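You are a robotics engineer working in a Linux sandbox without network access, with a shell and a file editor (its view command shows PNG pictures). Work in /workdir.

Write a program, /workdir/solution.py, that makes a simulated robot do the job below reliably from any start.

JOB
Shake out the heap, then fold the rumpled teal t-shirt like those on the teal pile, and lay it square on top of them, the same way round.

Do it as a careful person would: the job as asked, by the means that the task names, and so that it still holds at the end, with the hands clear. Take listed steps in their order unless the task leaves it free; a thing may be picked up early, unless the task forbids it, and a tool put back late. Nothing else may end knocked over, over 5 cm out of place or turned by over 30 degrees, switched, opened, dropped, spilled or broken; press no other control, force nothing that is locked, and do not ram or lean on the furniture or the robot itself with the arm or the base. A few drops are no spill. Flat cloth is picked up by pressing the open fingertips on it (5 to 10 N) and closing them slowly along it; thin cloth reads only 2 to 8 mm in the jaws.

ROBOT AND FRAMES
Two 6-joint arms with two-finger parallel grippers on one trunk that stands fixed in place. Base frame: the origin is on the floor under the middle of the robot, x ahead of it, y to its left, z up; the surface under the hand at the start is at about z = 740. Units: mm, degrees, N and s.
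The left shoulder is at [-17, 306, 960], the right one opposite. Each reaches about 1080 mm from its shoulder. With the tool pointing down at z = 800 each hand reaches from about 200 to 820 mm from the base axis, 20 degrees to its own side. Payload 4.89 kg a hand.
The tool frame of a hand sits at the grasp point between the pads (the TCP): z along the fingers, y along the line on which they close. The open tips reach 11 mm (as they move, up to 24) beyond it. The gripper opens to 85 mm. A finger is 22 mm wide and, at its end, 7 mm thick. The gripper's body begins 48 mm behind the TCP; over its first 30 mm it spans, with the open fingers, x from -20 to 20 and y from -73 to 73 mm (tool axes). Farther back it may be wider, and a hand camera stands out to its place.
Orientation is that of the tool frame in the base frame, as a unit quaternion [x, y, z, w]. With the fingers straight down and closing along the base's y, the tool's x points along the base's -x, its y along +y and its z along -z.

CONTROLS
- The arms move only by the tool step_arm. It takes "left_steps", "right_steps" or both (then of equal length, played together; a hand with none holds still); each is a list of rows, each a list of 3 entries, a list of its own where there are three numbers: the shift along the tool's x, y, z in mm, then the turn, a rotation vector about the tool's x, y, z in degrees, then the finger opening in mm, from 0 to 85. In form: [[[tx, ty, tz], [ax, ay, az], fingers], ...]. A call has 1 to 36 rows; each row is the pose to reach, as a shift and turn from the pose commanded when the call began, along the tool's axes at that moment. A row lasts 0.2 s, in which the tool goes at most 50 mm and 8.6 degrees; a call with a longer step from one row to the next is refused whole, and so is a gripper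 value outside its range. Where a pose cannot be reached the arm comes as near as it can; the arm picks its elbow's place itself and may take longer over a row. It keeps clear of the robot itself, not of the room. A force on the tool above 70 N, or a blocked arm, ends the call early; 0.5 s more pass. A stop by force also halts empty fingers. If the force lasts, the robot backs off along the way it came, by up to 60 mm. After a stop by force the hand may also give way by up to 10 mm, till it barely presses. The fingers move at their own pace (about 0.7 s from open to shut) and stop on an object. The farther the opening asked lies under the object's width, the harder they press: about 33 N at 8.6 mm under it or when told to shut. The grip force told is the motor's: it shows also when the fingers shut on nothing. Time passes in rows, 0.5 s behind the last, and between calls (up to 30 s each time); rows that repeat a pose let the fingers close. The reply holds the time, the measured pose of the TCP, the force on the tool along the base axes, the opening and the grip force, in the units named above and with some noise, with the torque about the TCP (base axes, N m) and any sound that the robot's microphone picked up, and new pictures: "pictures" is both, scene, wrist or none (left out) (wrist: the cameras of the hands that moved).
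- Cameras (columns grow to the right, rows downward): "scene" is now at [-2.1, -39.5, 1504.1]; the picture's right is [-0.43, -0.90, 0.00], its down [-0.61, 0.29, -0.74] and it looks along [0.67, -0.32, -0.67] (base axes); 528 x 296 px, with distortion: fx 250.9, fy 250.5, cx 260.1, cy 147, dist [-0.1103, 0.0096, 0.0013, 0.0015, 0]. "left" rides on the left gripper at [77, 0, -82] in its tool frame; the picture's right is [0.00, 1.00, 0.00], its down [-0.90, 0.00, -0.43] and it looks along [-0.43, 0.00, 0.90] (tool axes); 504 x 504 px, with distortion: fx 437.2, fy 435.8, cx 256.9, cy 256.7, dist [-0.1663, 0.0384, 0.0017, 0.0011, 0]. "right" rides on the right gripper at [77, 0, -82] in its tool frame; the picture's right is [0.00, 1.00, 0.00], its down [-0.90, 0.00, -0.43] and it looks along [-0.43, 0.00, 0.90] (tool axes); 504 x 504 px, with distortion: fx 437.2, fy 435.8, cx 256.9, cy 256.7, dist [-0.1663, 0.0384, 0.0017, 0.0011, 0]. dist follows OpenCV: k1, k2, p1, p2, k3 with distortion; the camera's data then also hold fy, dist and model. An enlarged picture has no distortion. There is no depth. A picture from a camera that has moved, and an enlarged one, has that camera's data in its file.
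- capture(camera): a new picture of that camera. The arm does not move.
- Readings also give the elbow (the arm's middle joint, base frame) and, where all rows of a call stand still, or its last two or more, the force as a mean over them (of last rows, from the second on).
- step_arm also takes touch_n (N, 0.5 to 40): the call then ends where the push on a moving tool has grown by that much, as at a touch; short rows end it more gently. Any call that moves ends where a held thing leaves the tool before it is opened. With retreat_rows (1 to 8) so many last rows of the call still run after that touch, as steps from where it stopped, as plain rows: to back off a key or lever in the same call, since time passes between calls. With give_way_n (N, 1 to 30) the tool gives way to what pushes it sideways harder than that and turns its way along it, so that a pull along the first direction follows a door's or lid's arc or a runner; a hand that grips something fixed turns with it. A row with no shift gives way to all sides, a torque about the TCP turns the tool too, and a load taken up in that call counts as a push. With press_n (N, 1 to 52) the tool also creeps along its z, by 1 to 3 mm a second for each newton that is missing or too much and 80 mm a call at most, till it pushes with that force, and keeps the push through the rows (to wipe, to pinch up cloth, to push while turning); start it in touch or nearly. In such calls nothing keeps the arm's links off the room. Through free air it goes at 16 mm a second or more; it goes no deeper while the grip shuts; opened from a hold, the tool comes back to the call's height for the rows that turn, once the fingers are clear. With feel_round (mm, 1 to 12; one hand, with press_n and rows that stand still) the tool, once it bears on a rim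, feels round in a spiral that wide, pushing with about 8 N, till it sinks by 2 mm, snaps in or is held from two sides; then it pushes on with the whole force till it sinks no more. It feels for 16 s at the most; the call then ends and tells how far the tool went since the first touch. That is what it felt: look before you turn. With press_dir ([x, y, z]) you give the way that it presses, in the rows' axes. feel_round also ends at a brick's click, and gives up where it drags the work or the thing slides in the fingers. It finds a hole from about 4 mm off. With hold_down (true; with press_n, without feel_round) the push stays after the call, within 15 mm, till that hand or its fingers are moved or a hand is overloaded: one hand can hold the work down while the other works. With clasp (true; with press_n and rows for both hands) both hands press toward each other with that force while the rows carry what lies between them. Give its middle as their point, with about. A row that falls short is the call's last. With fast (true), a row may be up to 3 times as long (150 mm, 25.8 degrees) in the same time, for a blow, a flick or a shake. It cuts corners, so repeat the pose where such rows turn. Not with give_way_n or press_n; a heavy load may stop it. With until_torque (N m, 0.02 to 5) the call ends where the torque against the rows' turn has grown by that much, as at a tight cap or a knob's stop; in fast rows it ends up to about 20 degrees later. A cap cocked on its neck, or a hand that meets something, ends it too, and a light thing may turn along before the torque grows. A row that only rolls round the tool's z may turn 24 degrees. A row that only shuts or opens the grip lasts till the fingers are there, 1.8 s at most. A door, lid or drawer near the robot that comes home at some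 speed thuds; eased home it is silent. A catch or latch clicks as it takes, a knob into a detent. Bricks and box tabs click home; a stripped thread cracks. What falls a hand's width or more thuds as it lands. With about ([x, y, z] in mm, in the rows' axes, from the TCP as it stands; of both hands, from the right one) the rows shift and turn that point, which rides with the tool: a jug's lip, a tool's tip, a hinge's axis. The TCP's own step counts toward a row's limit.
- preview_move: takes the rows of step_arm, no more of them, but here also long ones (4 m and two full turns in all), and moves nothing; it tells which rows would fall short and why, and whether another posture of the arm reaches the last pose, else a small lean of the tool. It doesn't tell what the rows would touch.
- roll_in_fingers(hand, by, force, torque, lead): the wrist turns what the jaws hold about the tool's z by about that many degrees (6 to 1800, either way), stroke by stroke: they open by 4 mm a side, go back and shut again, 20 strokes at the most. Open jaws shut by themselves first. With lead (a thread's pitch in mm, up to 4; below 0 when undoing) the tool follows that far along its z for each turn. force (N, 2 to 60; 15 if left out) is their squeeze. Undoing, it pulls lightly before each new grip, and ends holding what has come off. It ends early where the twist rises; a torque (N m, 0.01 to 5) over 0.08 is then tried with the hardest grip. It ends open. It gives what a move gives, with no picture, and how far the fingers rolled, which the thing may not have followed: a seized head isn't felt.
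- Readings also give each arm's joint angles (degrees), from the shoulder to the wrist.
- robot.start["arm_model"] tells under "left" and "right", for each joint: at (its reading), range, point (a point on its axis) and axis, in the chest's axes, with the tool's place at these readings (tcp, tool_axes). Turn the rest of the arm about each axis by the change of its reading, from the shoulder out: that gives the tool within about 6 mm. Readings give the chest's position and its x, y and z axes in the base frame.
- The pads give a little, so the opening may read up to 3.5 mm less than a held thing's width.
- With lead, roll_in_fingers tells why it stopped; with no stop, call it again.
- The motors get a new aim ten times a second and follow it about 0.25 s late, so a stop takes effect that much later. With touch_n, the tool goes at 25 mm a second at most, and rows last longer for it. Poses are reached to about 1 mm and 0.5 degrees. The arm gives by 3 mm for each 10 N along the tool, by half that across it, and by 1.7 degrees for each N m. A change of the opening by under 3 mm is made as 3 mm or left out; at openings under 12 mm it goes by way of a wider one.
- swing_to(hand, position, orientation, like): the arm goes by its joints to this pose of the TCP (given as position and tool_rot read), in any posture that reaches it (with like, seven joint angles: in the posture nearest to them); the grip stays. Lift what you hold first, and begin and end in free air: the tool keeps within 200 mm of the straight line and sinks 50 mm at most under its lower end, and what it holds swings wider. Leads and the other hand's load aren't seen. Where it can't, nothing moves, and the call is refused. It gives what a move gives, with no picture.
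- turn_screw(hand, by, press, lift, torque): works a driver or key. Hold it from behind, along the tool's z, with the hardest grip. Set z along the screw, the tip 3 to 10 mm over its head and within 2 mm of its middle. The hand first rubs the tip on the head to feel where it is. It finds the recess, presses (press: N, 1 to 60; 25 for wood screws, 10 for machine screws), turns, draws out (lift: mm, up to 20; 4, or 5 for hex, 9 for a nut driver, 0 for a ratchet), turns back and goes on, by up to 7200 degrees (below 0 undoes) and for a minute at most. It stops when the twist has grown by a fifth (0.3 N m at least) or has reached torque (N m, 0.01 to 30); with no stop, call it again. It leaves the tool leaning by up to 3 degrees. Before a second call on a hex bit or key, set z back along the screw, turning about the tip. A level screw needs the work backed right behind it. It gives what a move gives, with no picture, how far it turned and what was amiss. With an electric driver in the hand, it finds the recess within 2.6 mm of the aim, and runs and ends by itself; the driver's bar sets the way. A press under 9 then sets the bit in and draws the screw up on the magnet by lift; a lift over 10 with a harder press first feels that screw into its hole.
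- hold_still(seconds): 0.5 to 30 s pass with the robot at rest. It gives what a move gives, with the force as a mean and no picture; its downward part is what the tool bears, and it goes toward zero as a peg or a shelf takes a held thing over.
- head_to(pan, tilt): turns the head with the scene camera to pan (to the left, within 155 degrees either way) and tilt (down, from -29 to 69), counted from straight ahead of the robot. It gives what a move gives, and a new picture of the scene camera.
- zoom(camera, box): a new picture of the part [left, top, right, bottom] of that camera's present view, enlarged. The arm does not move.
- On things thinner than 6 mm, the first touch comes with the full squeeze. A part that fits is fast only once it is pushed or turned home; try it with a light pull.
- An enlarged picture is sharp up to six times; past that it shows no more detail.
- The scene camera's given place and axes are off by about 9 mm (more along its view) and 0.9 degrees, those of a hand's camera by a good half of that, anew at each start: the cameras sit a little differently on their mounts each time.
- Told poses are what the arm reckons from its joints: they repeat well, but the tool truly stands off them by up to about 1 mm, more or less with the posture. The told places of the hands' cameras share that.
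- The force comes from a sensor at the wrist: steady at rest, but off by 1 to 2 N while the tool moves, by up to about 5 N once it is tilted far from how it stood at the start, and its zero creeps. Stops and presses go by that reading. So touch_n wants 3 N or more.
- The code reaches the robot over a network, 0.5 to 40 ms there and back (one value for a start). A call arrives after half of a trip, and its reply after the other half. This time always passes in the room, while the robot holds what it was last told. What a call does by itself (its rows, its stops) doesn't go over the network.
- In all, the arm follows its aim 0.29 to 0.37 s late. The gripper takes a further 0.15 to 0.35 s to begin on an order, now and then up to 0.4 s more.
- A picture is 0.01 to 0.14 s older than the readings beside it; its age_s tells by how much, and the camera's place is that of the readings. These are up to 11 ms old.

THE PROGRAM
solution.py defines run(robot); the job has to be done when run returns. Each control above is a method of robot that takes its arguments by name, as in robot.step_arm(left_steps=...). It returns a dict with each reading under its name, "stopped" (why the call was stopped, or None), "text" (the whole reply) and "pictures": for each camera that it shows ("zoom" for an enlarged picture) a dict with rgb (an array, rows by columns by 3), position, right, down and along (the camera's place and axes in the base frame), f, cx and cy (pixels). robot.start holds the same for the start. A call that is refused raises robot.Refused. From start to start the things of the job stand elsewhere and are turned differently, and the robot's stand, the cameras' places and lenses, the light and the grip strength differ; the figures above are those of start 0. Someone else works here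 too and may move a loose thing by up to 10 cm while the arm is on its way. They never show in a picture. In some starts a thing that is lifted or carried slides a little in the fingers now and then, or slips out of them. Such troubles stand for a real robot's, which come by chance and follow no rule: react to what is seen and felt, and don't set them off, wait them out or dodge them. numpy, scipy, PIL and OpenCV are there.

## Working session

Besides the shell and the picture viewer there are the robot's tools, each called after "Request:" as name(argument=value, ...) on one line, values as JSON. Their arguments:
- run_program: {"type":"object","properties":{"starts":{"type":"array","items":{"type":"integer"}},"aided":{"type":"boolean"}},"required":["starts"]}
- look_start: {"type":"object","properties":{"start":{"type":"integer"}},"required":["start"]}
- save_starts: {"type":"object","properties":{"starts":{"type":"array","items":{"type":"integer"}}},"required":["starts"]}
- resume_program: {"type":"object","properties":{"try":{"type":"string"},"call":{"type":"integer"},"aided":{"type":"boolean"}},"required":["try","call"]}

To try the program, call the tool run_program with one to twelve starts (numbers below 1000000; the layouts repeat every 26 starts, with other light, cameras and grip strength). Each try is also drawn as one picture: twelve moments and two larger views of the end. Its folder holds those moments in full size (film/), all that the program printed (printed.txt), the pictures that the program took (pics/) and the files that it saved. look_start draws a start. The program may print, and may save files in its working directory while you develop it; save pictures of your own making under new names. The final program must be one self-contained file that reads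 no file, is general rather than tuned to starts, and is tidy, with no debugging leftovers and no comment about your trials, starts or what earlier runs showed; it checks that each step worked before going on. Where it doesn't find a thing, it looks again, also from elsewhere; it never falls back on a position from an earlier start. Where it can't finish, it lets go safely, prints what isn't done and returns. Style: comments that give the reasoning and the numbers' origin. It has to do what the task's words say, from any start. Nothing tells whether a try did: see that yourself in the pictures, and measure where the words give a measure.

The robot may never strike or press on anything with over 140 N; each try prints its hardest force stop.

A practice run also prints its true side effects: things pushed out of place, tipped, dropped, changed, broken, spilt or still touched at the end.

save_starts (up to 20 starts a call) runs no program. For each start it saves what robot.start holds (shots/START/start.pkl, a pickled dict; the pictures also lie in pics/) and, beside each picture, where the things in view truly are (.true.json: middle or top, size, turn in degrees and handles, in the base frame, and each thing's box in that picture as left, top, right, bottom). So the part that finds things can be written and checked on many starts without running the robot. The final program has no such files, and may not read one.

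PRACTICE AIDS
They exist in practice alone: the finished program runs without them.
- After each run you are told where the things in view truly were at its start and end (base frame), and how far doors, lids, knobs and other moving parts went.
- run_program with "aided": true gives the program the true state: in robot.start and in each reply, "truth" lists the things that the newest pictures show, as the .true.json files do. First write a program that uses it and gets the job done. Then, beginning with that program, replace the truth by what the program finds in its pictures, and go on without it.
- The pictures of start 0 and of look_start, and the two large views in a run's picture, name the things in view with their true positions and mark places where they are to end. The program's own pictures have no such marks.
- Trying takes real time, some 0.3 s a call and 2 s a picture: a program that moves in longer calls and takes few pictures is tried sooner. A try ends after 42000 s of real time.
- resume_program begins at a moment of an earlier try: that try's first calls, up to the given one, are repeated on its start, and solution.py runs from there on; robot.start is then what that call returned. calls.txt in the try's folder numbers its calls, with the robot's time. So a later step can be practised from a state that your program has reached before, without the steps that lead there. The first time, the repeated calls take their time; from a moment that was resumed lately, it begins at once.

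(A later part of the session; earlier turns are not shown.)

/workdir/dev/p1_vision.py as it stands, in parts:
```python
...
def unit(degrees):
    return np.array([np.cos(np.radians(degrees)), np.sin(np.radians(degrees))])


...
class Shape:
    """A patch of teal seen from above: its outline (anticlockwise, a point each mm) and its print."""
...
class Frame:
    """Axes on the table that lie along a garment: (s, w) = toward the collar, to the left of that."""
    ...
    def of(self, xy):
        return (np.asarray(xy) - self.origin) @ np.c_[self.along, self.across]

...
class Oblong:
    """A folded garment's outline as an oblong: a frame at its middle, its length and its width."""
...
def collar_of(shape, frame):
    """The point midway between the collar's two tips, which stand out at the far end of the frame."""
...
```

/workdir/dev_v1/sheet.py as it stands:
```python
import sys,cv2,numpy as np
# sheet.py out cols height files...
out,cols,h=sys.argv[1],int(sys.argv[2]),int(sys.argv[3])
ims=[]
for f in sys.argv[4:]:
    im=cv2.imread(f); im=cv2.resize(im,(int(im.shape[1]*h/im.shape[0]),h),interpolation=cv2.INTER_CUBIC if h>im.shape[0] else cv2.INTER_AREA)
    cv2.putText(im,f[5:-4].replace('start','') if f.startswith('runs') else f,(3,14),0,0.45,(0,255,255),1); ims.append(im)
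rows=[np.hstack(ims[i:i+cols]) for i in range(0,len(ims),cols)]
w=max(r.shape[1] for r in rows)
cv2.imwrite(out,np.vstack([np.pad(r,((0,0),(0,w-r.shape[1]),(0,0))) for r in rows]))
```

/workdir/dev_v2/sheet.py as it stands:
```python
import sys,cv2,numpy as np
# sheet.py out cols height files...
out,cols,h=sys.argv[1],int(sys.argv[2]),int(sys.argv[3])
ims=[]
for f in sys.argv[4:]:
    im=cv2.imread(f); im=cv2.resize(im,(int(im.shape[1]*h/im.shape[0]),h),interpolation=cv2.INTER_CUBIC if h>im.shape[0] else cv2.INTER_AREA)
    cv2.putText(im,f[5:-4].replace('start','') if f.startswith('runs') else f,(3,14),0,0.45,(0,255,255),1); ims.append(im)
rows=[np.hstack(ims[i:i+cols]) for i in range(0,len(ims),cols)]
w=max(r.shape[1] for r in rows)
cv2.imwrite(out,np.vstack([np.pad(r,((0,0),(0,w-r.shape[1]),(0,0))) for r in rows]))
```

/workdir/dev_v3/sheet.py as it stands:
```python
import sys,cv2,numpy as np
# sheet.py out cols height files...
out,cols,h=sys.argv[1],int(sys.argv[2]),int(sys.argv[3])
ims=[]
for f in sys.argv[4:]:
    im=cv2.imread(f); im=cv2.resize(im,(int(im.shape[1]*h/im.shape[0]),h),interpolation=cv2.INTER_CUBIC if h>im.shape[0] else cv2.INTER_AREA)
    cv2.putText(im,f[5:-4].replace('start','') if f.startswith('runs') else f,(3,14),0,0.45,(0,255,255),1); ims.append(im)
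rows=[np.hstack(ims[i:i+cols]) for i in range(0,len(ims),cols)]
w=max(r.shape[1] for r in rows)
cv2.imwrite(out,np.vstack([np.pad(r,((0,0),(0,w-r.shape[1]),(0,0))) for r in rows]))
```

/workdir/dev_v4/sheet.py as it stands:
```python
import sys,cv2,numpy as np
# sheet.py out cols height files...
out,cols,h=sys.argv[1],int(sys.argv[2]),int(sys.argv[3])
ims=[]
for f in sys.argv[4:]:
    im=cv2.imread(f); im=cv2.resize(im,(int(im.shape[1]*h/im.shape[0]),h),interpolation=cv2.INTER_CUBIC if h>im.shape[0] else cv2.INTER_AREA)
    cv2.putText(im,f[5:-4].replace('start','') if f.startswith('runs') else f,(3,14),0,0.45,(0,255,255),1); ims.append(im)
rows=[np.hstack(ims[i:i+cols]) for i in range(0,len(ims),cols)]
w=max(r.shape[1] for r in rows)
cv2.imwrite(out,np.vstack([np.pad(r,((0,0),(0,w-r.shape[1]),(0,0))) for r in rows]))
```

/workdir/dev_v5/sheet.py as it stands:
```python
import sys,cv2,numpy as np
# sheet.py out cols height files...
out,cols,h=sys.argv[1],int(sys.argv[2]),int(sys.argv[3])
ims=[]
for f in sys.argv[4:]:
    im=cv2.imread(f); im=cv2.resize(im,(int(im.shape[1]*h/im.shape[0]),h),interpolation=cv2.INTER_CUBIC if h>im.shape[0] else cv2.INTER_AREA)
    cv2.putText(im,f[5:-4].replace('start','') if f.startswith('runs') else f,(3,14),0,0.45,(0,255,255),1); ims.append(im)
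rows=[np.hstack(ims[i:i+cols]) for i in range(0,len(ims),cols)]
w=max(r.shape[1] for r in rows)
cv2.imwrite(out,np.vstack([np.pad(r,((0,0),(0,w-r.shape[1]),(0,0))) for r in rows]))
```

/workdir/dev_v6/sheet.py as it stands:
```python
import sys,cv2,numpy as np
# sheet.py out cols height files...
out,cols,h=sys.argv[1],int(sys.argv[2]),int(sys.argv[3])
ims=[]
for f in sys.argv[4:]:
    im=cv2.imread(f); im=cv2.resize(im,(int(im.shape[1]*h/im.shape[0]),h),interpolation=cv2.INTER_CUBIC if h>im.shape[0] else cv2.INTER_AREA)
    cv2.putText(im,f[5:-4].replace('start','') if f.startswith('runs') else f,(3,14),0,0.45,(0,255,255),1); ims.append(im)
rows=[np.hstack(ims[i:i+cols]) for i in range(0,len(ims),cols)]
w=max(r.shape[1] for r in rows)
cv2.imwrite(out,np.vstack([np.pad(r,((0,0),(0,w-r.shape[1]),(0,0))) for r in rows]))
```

View /workdir/view/a.png

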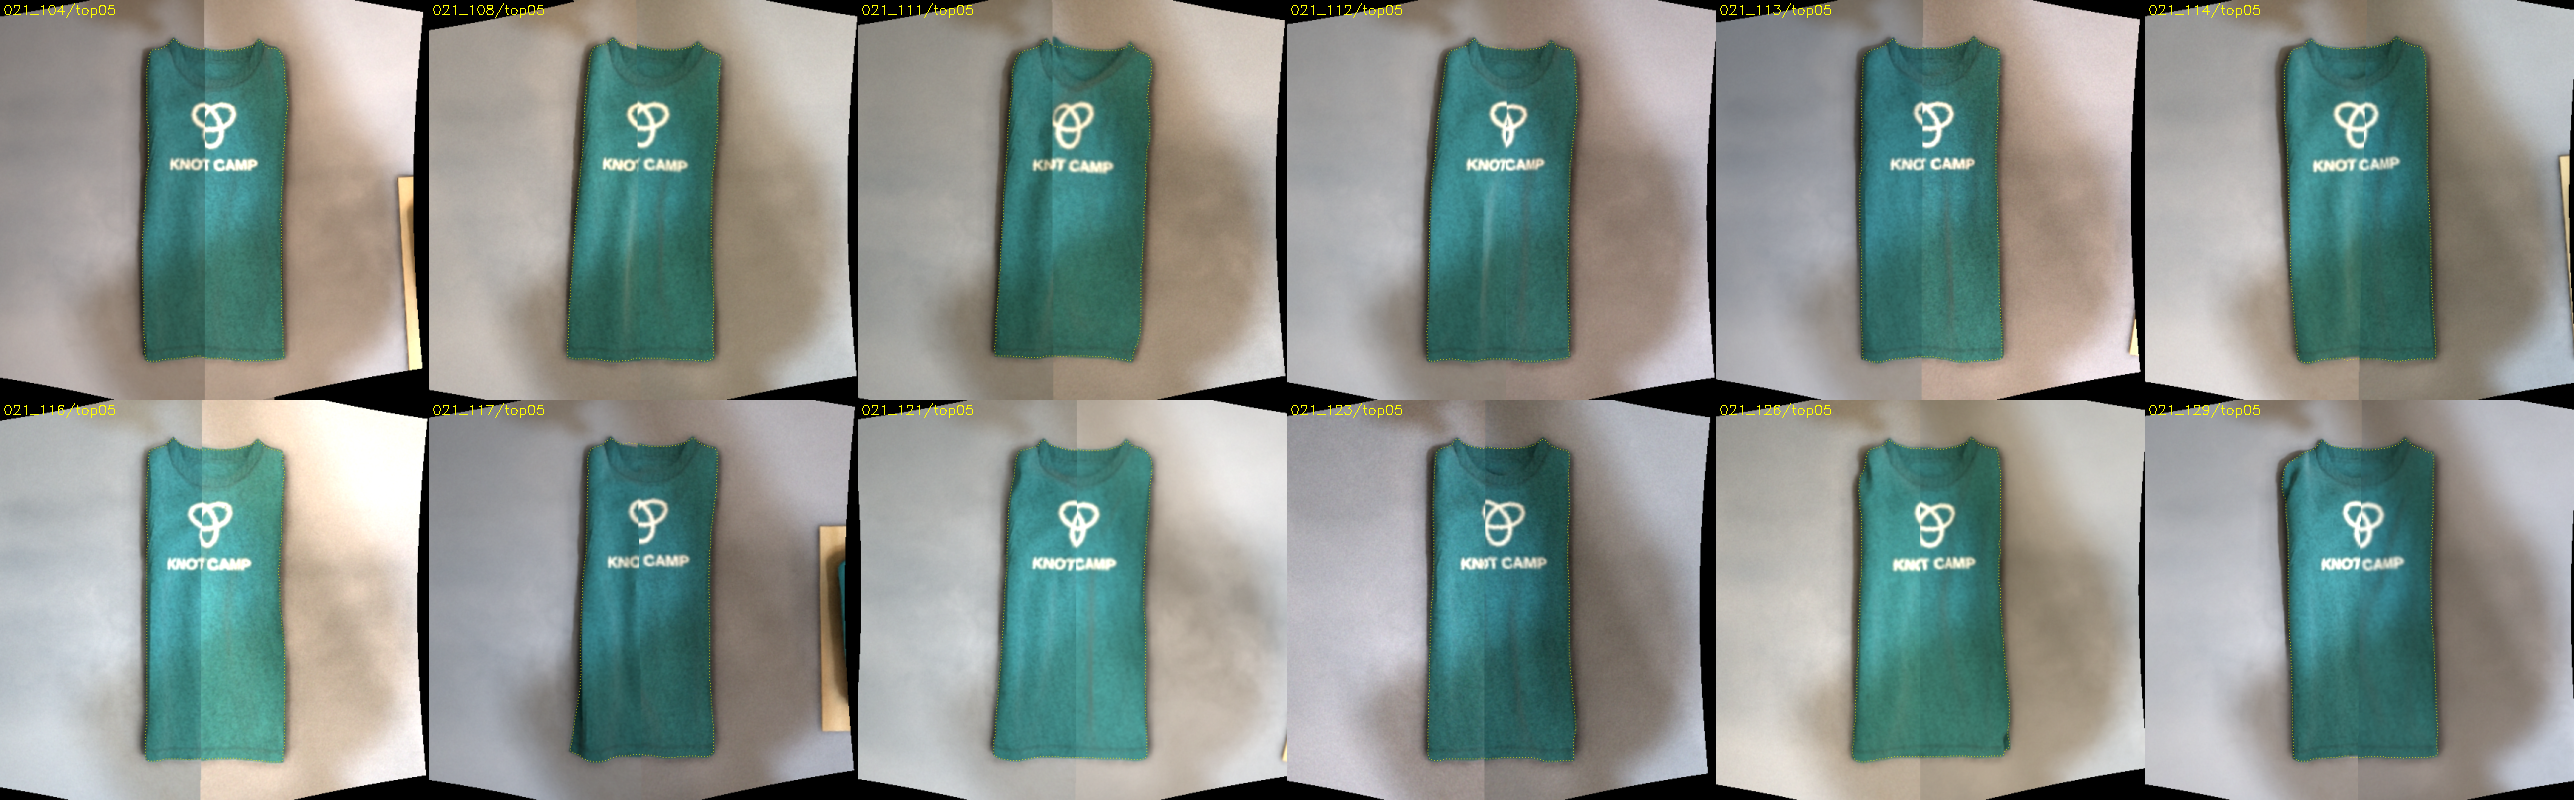

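```bash
cd /workdir; python3 dev/sheet.py view/a.png 6 340 runs/021_start*/top08.png; for d in runs/021_*; do echo $d $(grep -E '^    excess' $d/printed.txt | cut -c1-80 | tr '\n' '|'); done;  for k in 111 129 104; do echo == $k; grep -v '^ *$' runs/021_start$k/printed.txt | sed -n '/>> put_on_pile/,/^Again/p' | cut -c1-330; done
```

```text
runs/021_start104 excess [ 4.2 30.2 2.4 -4.9] overhang 2.8 collar [114.3 -11.8] print 3582| excess [ 4.1 25.2 2.5 -4.8] overhang 2.6 collar [114.5 -10.8] print 3581|
runs/021_start108 excess [ 5.2 -5.7 -1.4 -3.6] overhang 4.6 collar [109.6 2.9] print 3639|
runs/021_start111 excess [ 4.9 9.1 0.3 27.6] overhang 3.8 collar [112.2 -1.5] print 3672| excess [ 4.9 6.7 1. 26.7] overhang 2.6 collar [112.1 -2.1] print 3698|
runs/021_start112 excess [ 6.5 16.8 -1.8 5.4] overhang 7.0 collar [109.7 -11.3] print 3564| excess [ 6.5 13.3 -1.8 5.6] overhang 6.8 collar [109.9 -10.9] print 3565|
runs/021_start113 excess [1.3 8.2 0.8 0.2] overhang 5.2 collar [112.9 -13. ] print 3603|
runs/021_start114 excess [3.8 5.9 2. 5.2] overhang 1.8 collar [113.9 -3.3] print 3425|
runs/021_start116 excess [ 3.6 4.3 -1.8 -0.9] overhang 2.6 collar [110. -6.3] print 3423|
runs/021_start117 excess [5.7 8.6 1.6 8. ] overhang 7.4 collar [111.1 3.3] print 3446|
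runs/021_start121 excess [ 6.6 7.7 -0. 1.5] overhang 4.5 collar [110.4 -8.9] print 3477|
runs/021_start123 excess [ 7.6 -0.4 -0.5 0.8] overhang 3.3 collar [113.3 1.3] print 3503|
runs/021_start126 excess [ 7. 12.8 -1.5 12.3] overhang 2.8 collar [110. -11.6] print 3531| excess [ 7. 7.5 -1.6 11.2] overhang 2.9 collar [109.8 -11.3] print 3511|
runs/021_start129 excess [ 6.8 12.7 -1.7 19.1] overhang 2.1 collar [108.8 -6.7] print 3431| excess [ 6.6 8.4 -1.4 16.6] overhang 1.7 collar [109.1 -7.4] print 3440|
== 111
>> put_on_pile t 132.8
pile [ 369.5 -329.5] -6.0 180.8 223.7 top 775.8 print 3874
    piles  [([372.0, -327.0, 777.0], -96.0), ([370.0, -341.0, 756.0], -99.0), ([370.0, -332.0, 743.0], -97.0)]
    shift [499. 148.] [ 3. -2.] 3.4
    shift [493.  40.] [-1.  1.] 3.1
[pinched] real 3056 t 145 L z769.1 F5.7 o3.8 g29 R z766.7 F5.1 o4.9 g29
    piles follow 2 [([372.0, -327.0, 777.0], -96.0), ([370.0, -341.0, 756.0], -99.0), ([370.0, -332.0, 743.0], -97.0)]
    piles follow 3 [([372.0, -327.0, 777.0], -96.0), ([370.0, -341.0, 756.0], -99.0), ([370.0, -332.0, 743.0], -97.0)]
[stack 8] real 3573 t 159 L z1023.2 F0.2 o23.4 g0 R z1128.9 F-1.6 o23.4 g0
    truth {'centre': [364, -318, 802], 'corners': [[459, -214, 796], [281, -233, 804], [252, -413, 793], [454, -424, 805]], 'top_z': 828.0, 'own_corners': [[473, -246, 784], [429, -355, 811], [399, -324, 812], [458, -318, 794]], 'lies_open': 0.31, 'neck': [475, -339, 789]}
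    piles  [([372.0, -327.0, 777.0], -96.0), ([370.0, -341.0, 756.0], -99.0), ([370.0, -332.0, 743.0], -97.0)]
    excess [ 4.9  9.1  0.3 27.6] overhang 3.8 collar [112.2  -1.5] print 3672
>> square_up t 158.6
[stack 9] real 3624 t 165 L z1023.2 F-0.1 o23.4 g0 R z1128.6 F-2.4 o23.4 g0
    truth {'centre': [365, -318, 802], 'corners': [[467, -228, 809], [281, -232, 804], [252, -413, 793], [454, -424, 805]], 'top_z': 828.0, 'own_corners': [[473, -246, 784], [429, -355, 811], [399, -323, 812], [458, -319, 794]], 'lies_open': 0.3, 'neck': [475, -339, 789]}
    piles  [([372.0, -327.0, 777.0], -96.0), ([370.0, -341.0, 756.0], -99.0), ([370.0, -332.0, 743.0], -97.0)]
    excess [ 4.9  6.7  1.  26.7] overhang 2.6 collar [112.1  -2.1] print 3698
inspect the shirt lies off the edges of the pile
Again, since the shirt lies off the edges of the pile.
== 129
>> put_on_pile t 122.3
pile [ 392.3 -359.3] 16.9 178.8 221.5 top 779.9 print 3671
    piles  [([393.0, -358.0, 777.0], -73.0), ([395.0, -361.0, 756.0], -76.0), ([393.0, -363.0, 743.0], -75.0)]
    shift [493. 166.] [-2. -2.] 3.2
    shift [496.  58.] [-1.  0.] 3.3
[pinched] real 2834 t 134 L z768.5 F5.1 o6.7 g27 R z768.7 F6.7 o7.2 g23
    piles follow 2 [([393.0, -358.0, 777.0], -73.0), ([395.0, -361.0, 756.0], -76.0), ([393.0, -363.0, 743.0], -75.0)]
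    piles follow 3 [([393.0, -358.0, 777.0], -73.0), ([395.0, -361.0, 756.0], -76.0), ([393.0, -363.0, 743.0], -75.0)]
[stack 8] real 3439 t 151 L z1022.1 F-0.3 o23.5 g0 R z1131.4 F-0.9 o24.0 g0
    truth {'centre': [379, -363, 799], 'corners': [[510, -433, 804], [424, -235, 795], [259, -309, 802], [315, -478, 806]], 'top_z': 822.0, 'own_corners': [[449, -295, 797], [477, -370, 798], [425, -327, 802], [412, -346, 800]], 'lies_open': 0.31, 'neck': [489, -338, 789]}
    piles  [([393.0, -358.0, 777.0], -73.0), ([395.0, -361.0, 756.0], -76.0), ([393.0, -363.0, 743.0], -75.0)]
    excess [ 6.8 12.7 -1.7 19.1] overhang 2.1 collar [108.8  -6.7] print 3431
>> square_up t 150.8
[stack 9] real 3485 t 158 L z1022.9 F-0.2 o23.5 g0 R z1131.7 F-0.3 o24.0 g0
    truth {'centre': [379, -362, 799], 'corners': [[509, -430, 804], [431, -237, 787], [259, -309, 802], [315, -478, 806]], 'top_z': 822.0, 'own_corners': [[449, -295, 797], [477, -370, 798], [425, -326, 802], [412, -346, 800]], 'lies_open': 0.3, 'neck': [489, -338, 789]}
    piles  [([393.0, -358.0, 777.0], -73.0), ([395.0, -361.0, 756.0], -76.0), ([393.0, -363.0, 743.0], -75.0)]
    excess [ 6.6  8.4 -1.4 16.6] overhang 1.7 collar [109.1  -7.4] print 3440
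inspect the shirt is not the size of the others
Again, since the shirt is not the size of the others.
== 104
>> put_on_pile t 132.6
pile [ 398.3 -276. ] 4.8 180.7 223.9 top 775.8 print 3965
    piles  [([401.0, -273.0, 777.0], -85.0), ([403.0, -279.0, 756.0], -88.0), ([401.0, -278.0, 743.0], -87.0)]
    shift [494. 151.] [ 0. -2.] 4.0
    shift [492.  43.] [-1.  2.] 3.8
[pinched] real 3470 t 146 L z768.4 F5.4 o7.7 g13 R z768.4 F5.6 o7.0 g12
    piles follow 2 [([401.0, -273.0, 777.0], -85.0), ([403.0, -279.0, 756.0], -88.0), ([401.0, -278.0, 743.0], -87.0)]
    piles follow 3 [([401.0, -273.0, 777.0], -85.0), ([403.0, -279.0, 756.0], -88.0), ([401.0, -278.0, 743.0], -87.0)]
[stack 8] real 3842 t 160 L z1023.4 F-0.1 o24.0 g0 R z1128.4 F0.6 o23.7 g0
    truth {'centre': [393, -284, 800], 'corners': [[491, -393, 800], [488, -181, 797], [284, -205, 807], [297, -375, 797]], 'top_z': 818.0, 'own_corners': [[480, -235, 798], [481, -315, 798], [458, -262, 801], [423, -288, 797]], 'lies_open': 0.29, 'neck': [503, -278, 789]}
    piles  [([401.0, -273.0, 777.0], -85.0), ([403.0, -279.0, 756.0], -88.0), ([401.0, -278.0, 743.0], -87.0)]
    excess [ 4.2 30.2  2.4 -4.9] overhang 2.8 collar [114.3 -11.8] print 3582
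>> square_up t 159.8
[stack 9] real 3869 t 166 L z1023.1 F0.2 o24.0 g0 R z1128.7 F0.1 o23.7 g0
    truth {'centre': [392, -284, 800], 'corners': [[491, -388, 799], [488, -181, 797], [284, -205, 807], [297, -375, 797]], 'top_z': 819.0, 'own_corners': [[480, -235, 798], [482, -315, 798], [458, -262, 801], [423, -288, 797]], 'lies_open': 0.29, 'neck': [503, -278, 789]}
    piles  [([401.0, -273.0, 777.0], -85.0), ([403.0, -279.0, 756.0], -88.0), ([401.0, -278.0, 743.0], -87.0)]
    excess [ 4.1 25.2  2.5 -4.8] overhang 2.6 collar [114.5 -10.8] print 3581
inspect the shirt lies off the edges of the pile
Again, since the shirt lies off the edges of the pile.
```

View /workdir/view/a.png

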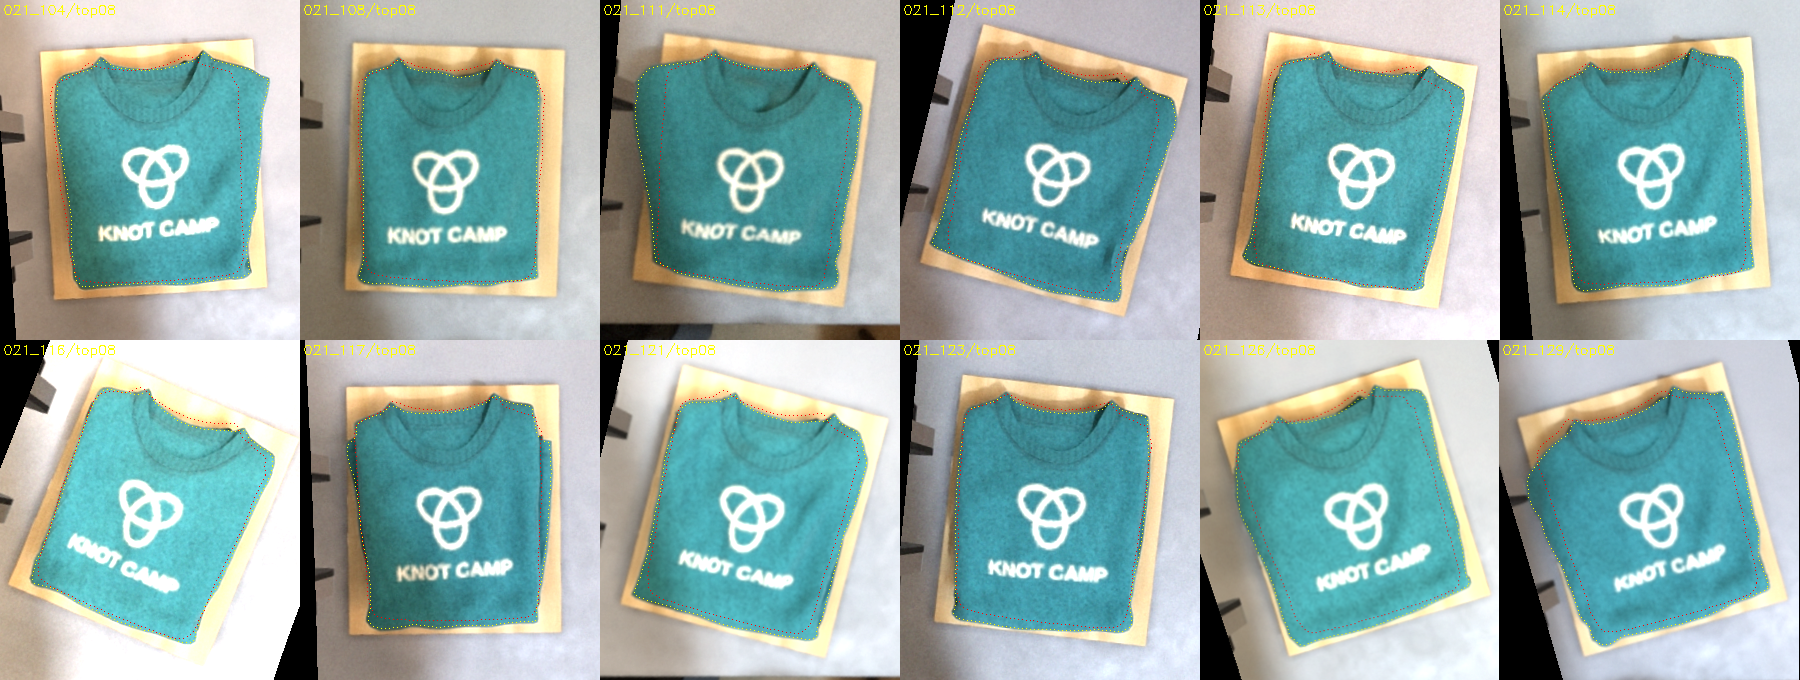

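```bash
cd /workdir; python3 dev/sheet.py view/a.png 4 330 $(for k in 104 111 129 108 123 116; do echo runs/021_start$k/side06.png runs/021_start$k/side07.png; done); cat > dev/widen.py <<'EOF'
import sys,glob,pickle,re,json
exec(open('/workdir/dev/p1_vision.py').read())
np.set_printoptions(precision=0,suppress=True,linewidth=220)
def load(q):
    x=pickle.load(open(q,'rb')); return Shape(*x[:3],np.zeros(len(x[0]),bool))
for d in sys.argv[1:]:
    k=int(d.rstrip('/').split('start')[1]); L=[l for l in open(d+'/printed.txt').read().split('\n') if l.strip()]
    T=json.load(open(f'/workdir/shots/{k%26}/pics/000_scene.true.json'))['things'][1]
    f=Frame(T['centre'][:2],unit(T['yaw']+90)); last=None; put=False; pin=''
    for l in L:
        m=re.match(r'\[(survey|stack) (\d+)\]',l)
        if l.startswith('>> put_on_pile'): put=True
        if l.startswith('[pinched]'): pin=' '.join(re.findall(r'o[\d.]+ g\d+',l))
        if m and m.group(1)=='survey': last=int(m.group(2)); put=False
        if m and m.group(1)=='stack' and put:
            put=False; so=load(d+'/shape%02d.pkl'%last); st=load(d+'/shape%02d.pkl'%int(m.group(2)))
            ob=Oblong(so,np.array([1.,0])); q=ob.frame.of(so.outline); p=f.of(st.outline)
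            sp=[np.ptp(q[np.abs(q[:,0]-s)<3,1]) for s in (-195,-10,120,170)]
            far=p[p[:,0]>20]; near=p[p[:,0]<-70]
            c=ob.frame.of(collar_of(so,ob.frame))[1]; c2=f.of(collar_of(st,f))[1]; top=q[q[:,0]>110]
            print('%s %3d yaw %3d strip'%(d[5:8],k,T['yaw']+90),np.array(sp),'sh L/R from collar %3.0f %3.0f'%(top[:,1].max()-c,c-top[:,1].min()),'-> %3.0f %3.0f'%(far[:,1].max()-c2,c2-far[:,1].min()),'collar %3.0f->%3.0f'%(c,c2),'edges L %3.0f R %3.0f'%(far[:,1].max(),-far[:,1].min()),'far %3.0f near %3.0f'%(np.ptp(far[:,1]),np.ptp(near[:,1])),pin)
EOF
python3 dev/widen.py runs/014_* runs/015_* runs/016_* runs/021_*
```

```text
014  30 yaw   0 strip [171. 166. 167. 170.] sh L/R from collar  81  90 ->  87 101 collar   3-> -2 edges L  85 R 103 far 188 near 164 o6.8 g29 o6.8 g22
014  33 yaw  -6 strip [170. 163. 160. 163.] sh L/R from collar  74  89 ->  77 107 collar   9-> 13 edges L  90 R  94 far 184 near 161 o6.4 g13 o7.7 g15
014  38 yaw -22 strip [188. 177. 181. 181.] sh L/R from collar  95  89 -> 108  92 collar  -5-> -8 edges L 100 R 100 far 200 near 177 o6.7 g19 o7.5 g15
014  42 yaw   5 strip [189. 175. 169. 167.] sh L/R from collar  80  89 ->  83  93 collar   5->  3 edges L  86 R  90 far 176 near 172 o6.1 g20 o7.2 g17
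014  43 yaw -14 strip [194. 181. 182. 183.] sh L/R from collar  94  91 -> 106  93 collar  -5->-20 edges L  86 R 113 far 199 near 181 o4.8 g28 o8.5 g18
015  53 yaw -20 strip [187. 186. 191. 191.] sh L/R from collar 103  92 -> 110 100 collar  -9->-14 edges L  97 R 114 far 210 near 186 o6.5 g15 o7.7 g18
015  54 yaw   7 strip [187. 169. 169. 173.] sh L/R from collar  80  94 ->  85 118 collar   7->  8 edges L  94 R 110 far 203 near 169 o7.3 g25 o6.6 g18
015  55 yaw   3 strip [185. 173. 175. 174.] sh L/R from collar  89  88 ->  99  84 collar  -3->-14 edges L  84 R  98 far 183 near 171 o7.0 g15 o8.0 g16
015  58 yaw  22 strip [189. 174. 171. 177.] sh L/R from collar  87  90 ->  97  97 collar  -2->-15 edges L  83 R 112 far 194 near 166 o6.7 g31 o6.4 g33
015  60 yaw -14 strip [176. 175. 177. 180.] sh L/R from collar  97  85 ->  96 103 collar  -8->  3 edges L  99 R 100 far 199 near 179 o6.4 g17 o6.4 g21
015  61 yaw  -8 strip [178. 167. 184. 187.] sh L/R from collar  97  95 -> 103  93 collar  -7->-14 edges L  90 R 107 far 196 near 171 o4.0 g25 o8.0 g16
015  62 yaw   6 strip [180. 171. 177. 179.] sh L/R from collar  96  84 -> 105  78 collar  -8->-19 edges L  86 R  97 far 183 near 170 o7.2 g16 o6.8 g16
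015  63 yaw   6 strip [180. 167. 169. 165.] sh L/R from collar  80  91 ->  87  98 collar   4-> -4 edges L  83 R 102 far 185 near 171 o5.2 g27 o5.2 g26
015  65 yaw   2 strip [179. 168. 173. 171.] sh L/R from collar  87  90 ->  96  94 collar  -1->  3 edges L  99 R  91 far 190 near 169 o5.9 g32 o6.5 g23
015  66 yaw   7 strip [174. 173. 176. 183.] sh L/R from collar  92  91 ->  95  90 collar  -2-> -1 edges L  94 R  91 far 185 near 168 o7.7 g18 o7.7 g13
015  73 yaw  17 strip [189. 181. 181. 181.] sh L/R from collar  93  92 ->  98  90 collar  -4-> -9 edges L  89 R  99 far 188 near 177 o6.4 g17 o8.0 g18
016 103 yaw  17 strip [204. 185. 180. 180.] sh L/R from collar  90  92 -> 105 105 collar   1->  1 edges L 106 R 104 far 210 near 184 o7.0 g18 o6.3 g20
016  78 yaw   5 strip [184. 159. 169. 165.] sh L/R from collar  79  90 ->  96 112 collar   6-> 21 edges L 117 R  91 far 208 near 167 o4.2 g27 o3.4 g27
016  82 yaw   0 strip [193. 166. 158. 161.] sh L/R from collar  78  84 ->  92  91 collar  -1-> -3 edges L  89 R  94 far 183 near 171 o6.8 g18 o4.1 g26
016  83 yaw -10 strip [202. 194. 189. 188.] sh L/R from collar  99  93 ->  97 100 collar  -5-> -1 edges L  96 R 101 far 197 near 194 o6.4 g34 o6.4 g22
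016  85 yaw  -6 strip [179. 186. 196. 196.] sh L/R from collar 110  92 ->  84 115 collar -14-> 21 edges L 106 R  93 far 199 near 189 o6.8 g32 o3.6 g38
016  90 yaw -22 strip [208. 201. 191. 186.] sh L/R from collar 101  91 -> 109  90 collar  -4->-12 edges L  97 R 102 far 199 near 196 o6.0 g28 o7.2 g28
016  94 yaw   5 strip [181. 179. 182. 186.] sh L/R from collar  89  98 ->  95 105 collar   2-> -9 edges L  86 R 114 far 200 near 177 o7.3 g24 o6.4 g24
016  95 yaw -14 strip [186. 185. 191. 188.] sh L/R from collar  96  96 -> 103  98 collar  -2->  2 edges L 105 R  96 far 201 near 184 o6.8 g13 o6.8 g22
016  97 yaw  -5 strip [209. 192. 178. 173.] sh L/R from collar  83  95 -> 109  98 collar   6-> -7 edges L 102 R 105 far 207 near 184 o6.0 g23 o6.5 g20
016  98 yaw -15 strip [201. 190. 182. 184.] sh L/R from collar  96  90 -> 101  95 collar  -5-> -1 edges L 100 R  96 far 196 near 189 o7.7 g18 o7.1 g14
021 104 yaw   5 strip [187. 184. 189. 187.] sh L/R from collar  95  96 -> 101 113 collar  -1->-15 edges L  86 R 128 far 214 near 179 o7.7 g13 o7.0 g12
021 108 yaw   0 strip [198. 182. 180. 177.] sh L/R from collar  91  90 ->  87  90 collar  -1->  0 edges L  87 R  90 far 177 near 177 o7.7 g28 o6.1 g26
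021 111 yaw  -6 strip [190. 191. 189. 188.] sh L/R from collar 101  89 -> 123 102 collar  -7-> -4 edges L 119 R 106 far 225 near 189 o3.8 g29 o4.9 g29
021 112 yaw -14 strip [192. 187. 186. 178.] sh L/R from collar  96  90 -> 104 100 collar  -6->-12 edges L  93 R 112 far 204 near 194 o6.3 g17 o7.3 g25
021 113 yaw  -8 strip [190. 187. 184. 184.] sh L/R from collar  98  89 -> 100  89 collar  -6->-13 edges L  87 R 102 far 189 near 183 o7.2 g18 o7.2 g15
021 114 yaw   6 strip [187. 190. 193. 191.] sh L/R from collar  98  96 -> 103  98 collar  -1-> -6 edges L  97 R 104 far 201 near 181 o7.3 g21 o6.6 g24
021 116 yaw -22 strip [188. 181. 182. 185.] sh L/R from collar  93  92 ->  98  93 collar  -3-> -6 edges L  91 R  99 far 191 near 176 o6.8 g23 o7.5 g20
021 117 yaw   2 strip [193. 172. 171. 174.] sh L/R from collar  85  90 ->  98 106 collar  -1->  2 edges L 100 R 104 far 204 near 175 o6.8 g33 o6.8 g25
021 121 yaw -14 strip [207. 190. 189. 185.] sh L/R from collar 101  91 -> 103  93 collar  -6->-11 edges L  93 R 104 far 196 near 188 o7.3 g20 o8.0 g19
021 123 yaw  -5 strip [197. 187. 184. 181.] sh L/R from collar  91  93 ->  94  96 collar   1-> -2 edges L  92 R  98 far 190 near 180 o6.8 g19 o6.8 g21
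021 126 yaw  18 strip [211. 191. 189. 189.] sh L/R from collar  97  94 -> 117  95 collar  -1->-13 edges L 104 R 108 far 212 near 193 o6.8 g14 o7.1 g17
021 129 yaw  17 strip [194. 193. 199. 203.] sh L/R from collar 112  94 -> 120  98 collar  -9-> -9 edges L 111 R 107 far 218 near 190 o6.7 g27 o7.2 g23
```

View /workdir/view/a.png

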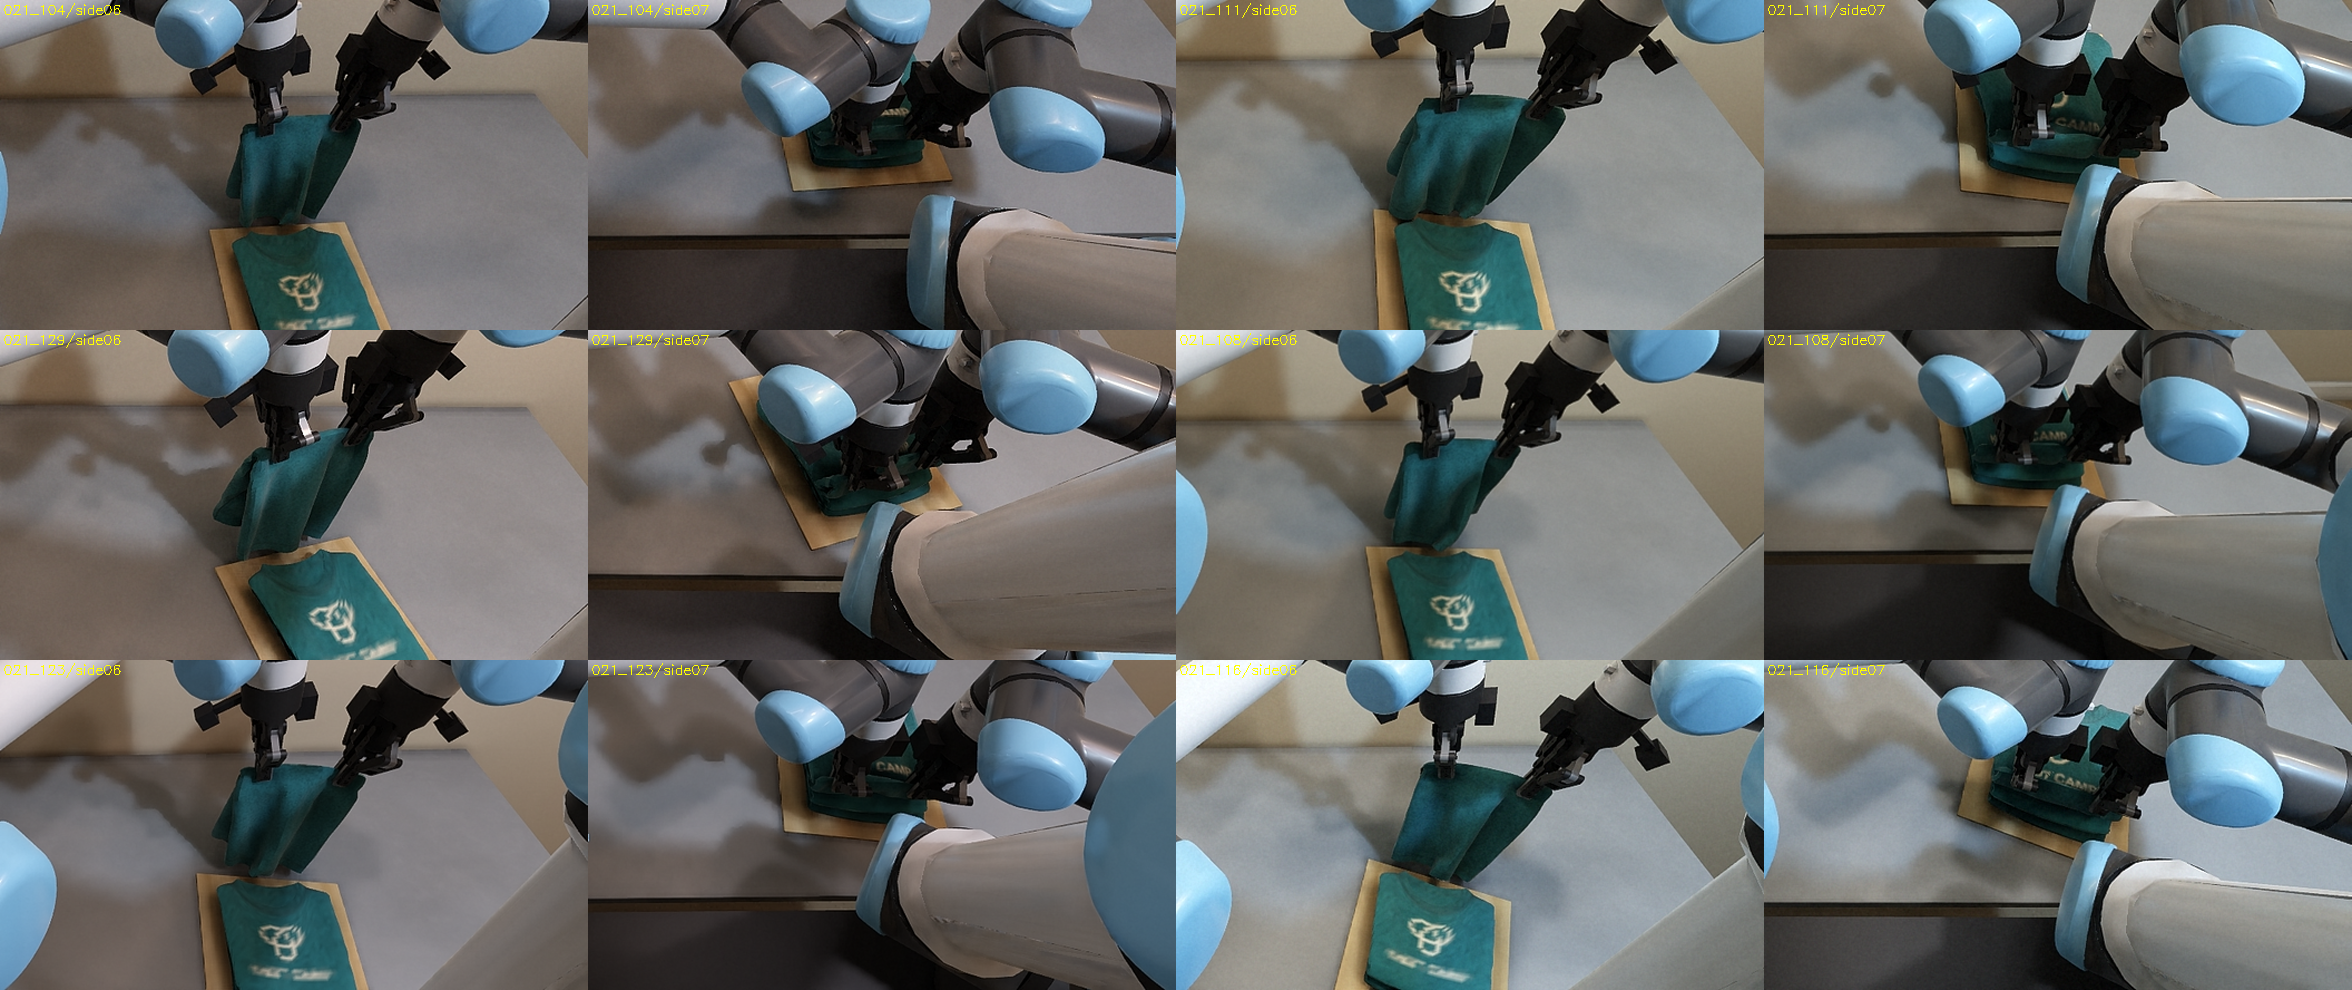

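```bash
cd /workdir; python3 - <<'EOF'
import json
for t in json.load(open('shots/7/pics/000_scene.true.json'))['things']: print(t)
EOF
cat > /tmp/cal.py <<'EOF'
import sys,glob,pickle,re,json,ast
exec(open('/workdir/dev/p1_vision.py').read())
np.set_printoptions(precision=1,suppress=True,linewidth=220)
D=[];P=[]
for d in sorted(glob.glob('/workdir/runs/01[56]_*')+glob.glob('/workdir/runs/021_*')):
    k=int(d.split('start')[1]); L=[l for l in open(d+'/printed.txt').read().split('\n') if l.strip()]
    T=json.load(open(f'/workdir/shots/{k%26}/pics/000_scene.true.json'))['things'][1]
    f=Frame(T['centre'][:2],unit(T['yaw']+90))
    for i,l in enumerate(L):
        m=re.match(r'\[stack (\d+)\]',l)
        if m:
            o=pickle.load(open(d+'/shape%02d.pkl'%int(m.group(1)),'rb'))[0].astype(np.float32); t=ast.literal_eval(L[i+1].split('truth',1)[1].strip())
            for c in t['corners']:
                s,w=f.of(c[:2]); p=f.of(o); band=p[np.abs(p[:,0]-s)<6]
                if abs(w)>97 and len(band): D.append((np.sign(w),np.sign(s),(np.sign(w)*band[:,1]).max()-abs(w)))
        m=re.match(r'pile \[\s*(\S+)\s+(\S+?)\s*\] (\S+) (\S+) (\S+) top (\S+)',l)
        if m:
            v=[float(x) for x in m.groups()]; P.append([*f.of(v[:2]),v[2]-T['yaw']-90,*v[3:]])
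D=np.array(D);P=np.array(P)
for a in (1,-1):
    x=D[D[:,0]==a][:,2]; print('side',a,'n',len(x),'outline beyond true corner',np.median(x).round(1),x.std().round(1))
print('pile s,w,yaw,width,length,top',P.mean(0),P.std(0))
EOF
python3 /tmp/cal.py; grep -h '^\[pinched' runs/021_start1{04,08,12}/printed.txt | cut -c20-110
```

```text
{'name': 'teal t-shirt', 'centre': [651.0, -469.0, 772.0], 'corners': [[751.0, -509.0, 742.0], [576.0, -372.0, 743.0], [548.0, -422.0, 744.0], [703.0, -585.0, 748.0]], 'top_z': 851.0, 'own_corners': [[572.0, -476.0, 741.0], [644.0, -465.0, 741.0], [703.0, -565.0, 741.0], [593.0, -394.0, 741.0]], 'lies_open': 0.21, 'neck': [735.0, -488.0, 745.0], 'box': [239, 126, 282, 170]}
{'name': 'folded teal t-shirt', 'centre': [372.0, -327.0, 777.0], 'size': [189.0, 229.0, 21.0], 'yaw': -96.0, 'tilt': 0, 'foot_top_z': [767.0, 788.0], 'box': [235, 180, 305, 247]}
{'name': 'folded teal t-shirt', 'centre': [370.0, -341.0, 756.0], 'size': [189.0, 229.0, 21.0], 'yaw': -99.0, 'tilt': 0, 'foot_top_z': [744.0, 768.0], 'box': [251, 226, 297, 250]}
{'name': 'shirt board', 'centre': [370.0, -332.0, 743.0], 'size': [240.0, 280.0, 6.0], 'yaw': -97.0, 'tilt': 0, 'foot_top_z': [740.0, 746.0], 'box': [224, 173, 311, 267]}
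side 1 n 16 outline beyond true corner -2.9 3.1
side -1 n 20 outline beyond true corner 0.9 1.7
pile s,w,yaw,width,length,top [ -3.2  -1.8  -0.3 181.4 225.6 778.6] [1.5 1.  0.5 1.9 3.6 2.6]
t 38 L z765.5 F3.1 o2.9 g14 R z766.5 F2.4 o3.2 g20
 t 72 L z766.5 F5.7 o3.2 g9 R z766.0 F6.2 o4.8 g15
 t 99 L z766.5 F5.9 o3.5 g23 R z765.8 F6.0 o3.8 g7
 t 122 L z766.1 F6.3 o3.2 g6 R z766.1 F5.8 o3.2 g10
 t 146 L z768.4 F5.4 o7.7 g13 R z768.4 F5.6 o7.0 g12
 t 174 L z820.6 F6.3 o6.7 g18 R z820.2 F5.7 o4.5 g23
 t 197 L z768.6 F1.9 o1.3 g17 R z770.9 F6.1 o3.2 g23
 t 228 L z765.8 F6.0 o3.2 g23 R z768.7 F1.6 o3.8 g23
 t 254 L z765.1 F7.3 o3.8 g23 R z766.6 F6.3 o2.9 g23
t 35 L z766.4 F5.1 o2.6 g36 R z766.6 F7.4 o2.6 g36
 t 65 L z766.4 F4.8 o3.2 g36 R z766.5 F6.3 o3.2 g36
 t 93 L z766.7 F5.3 o3.5 g8 R z766.4 F6.0 o3.5 g12
 t 116 L z766.6 F6.4 o3.8 g10 R z766.8 F5.9 o3.8 g11
 t 138 L z769.0 F6.2 o7.7 g28 R z769.1 F5.7 o6.1 g26
t 38 L z765.3 F6.2 o2.4 g30 R z767.2 F2.0 o2.4 g30
 t 66 L z766.1 F5.3 o2.4 g30 R z766.3 F6.6 o3.5 g30
 t 93 L z766.2 F6.9 o3.5 g10 R z766.7 F6.0 o3.8 g9
 t 117 L z765.7 F6.2 o3.1 g8 R z766.7 F5.9 o3.8 g8
 t 142 L z768.1 F5.3 o6.3 g17 R z768.6 F7.3 o7.3 g25
```

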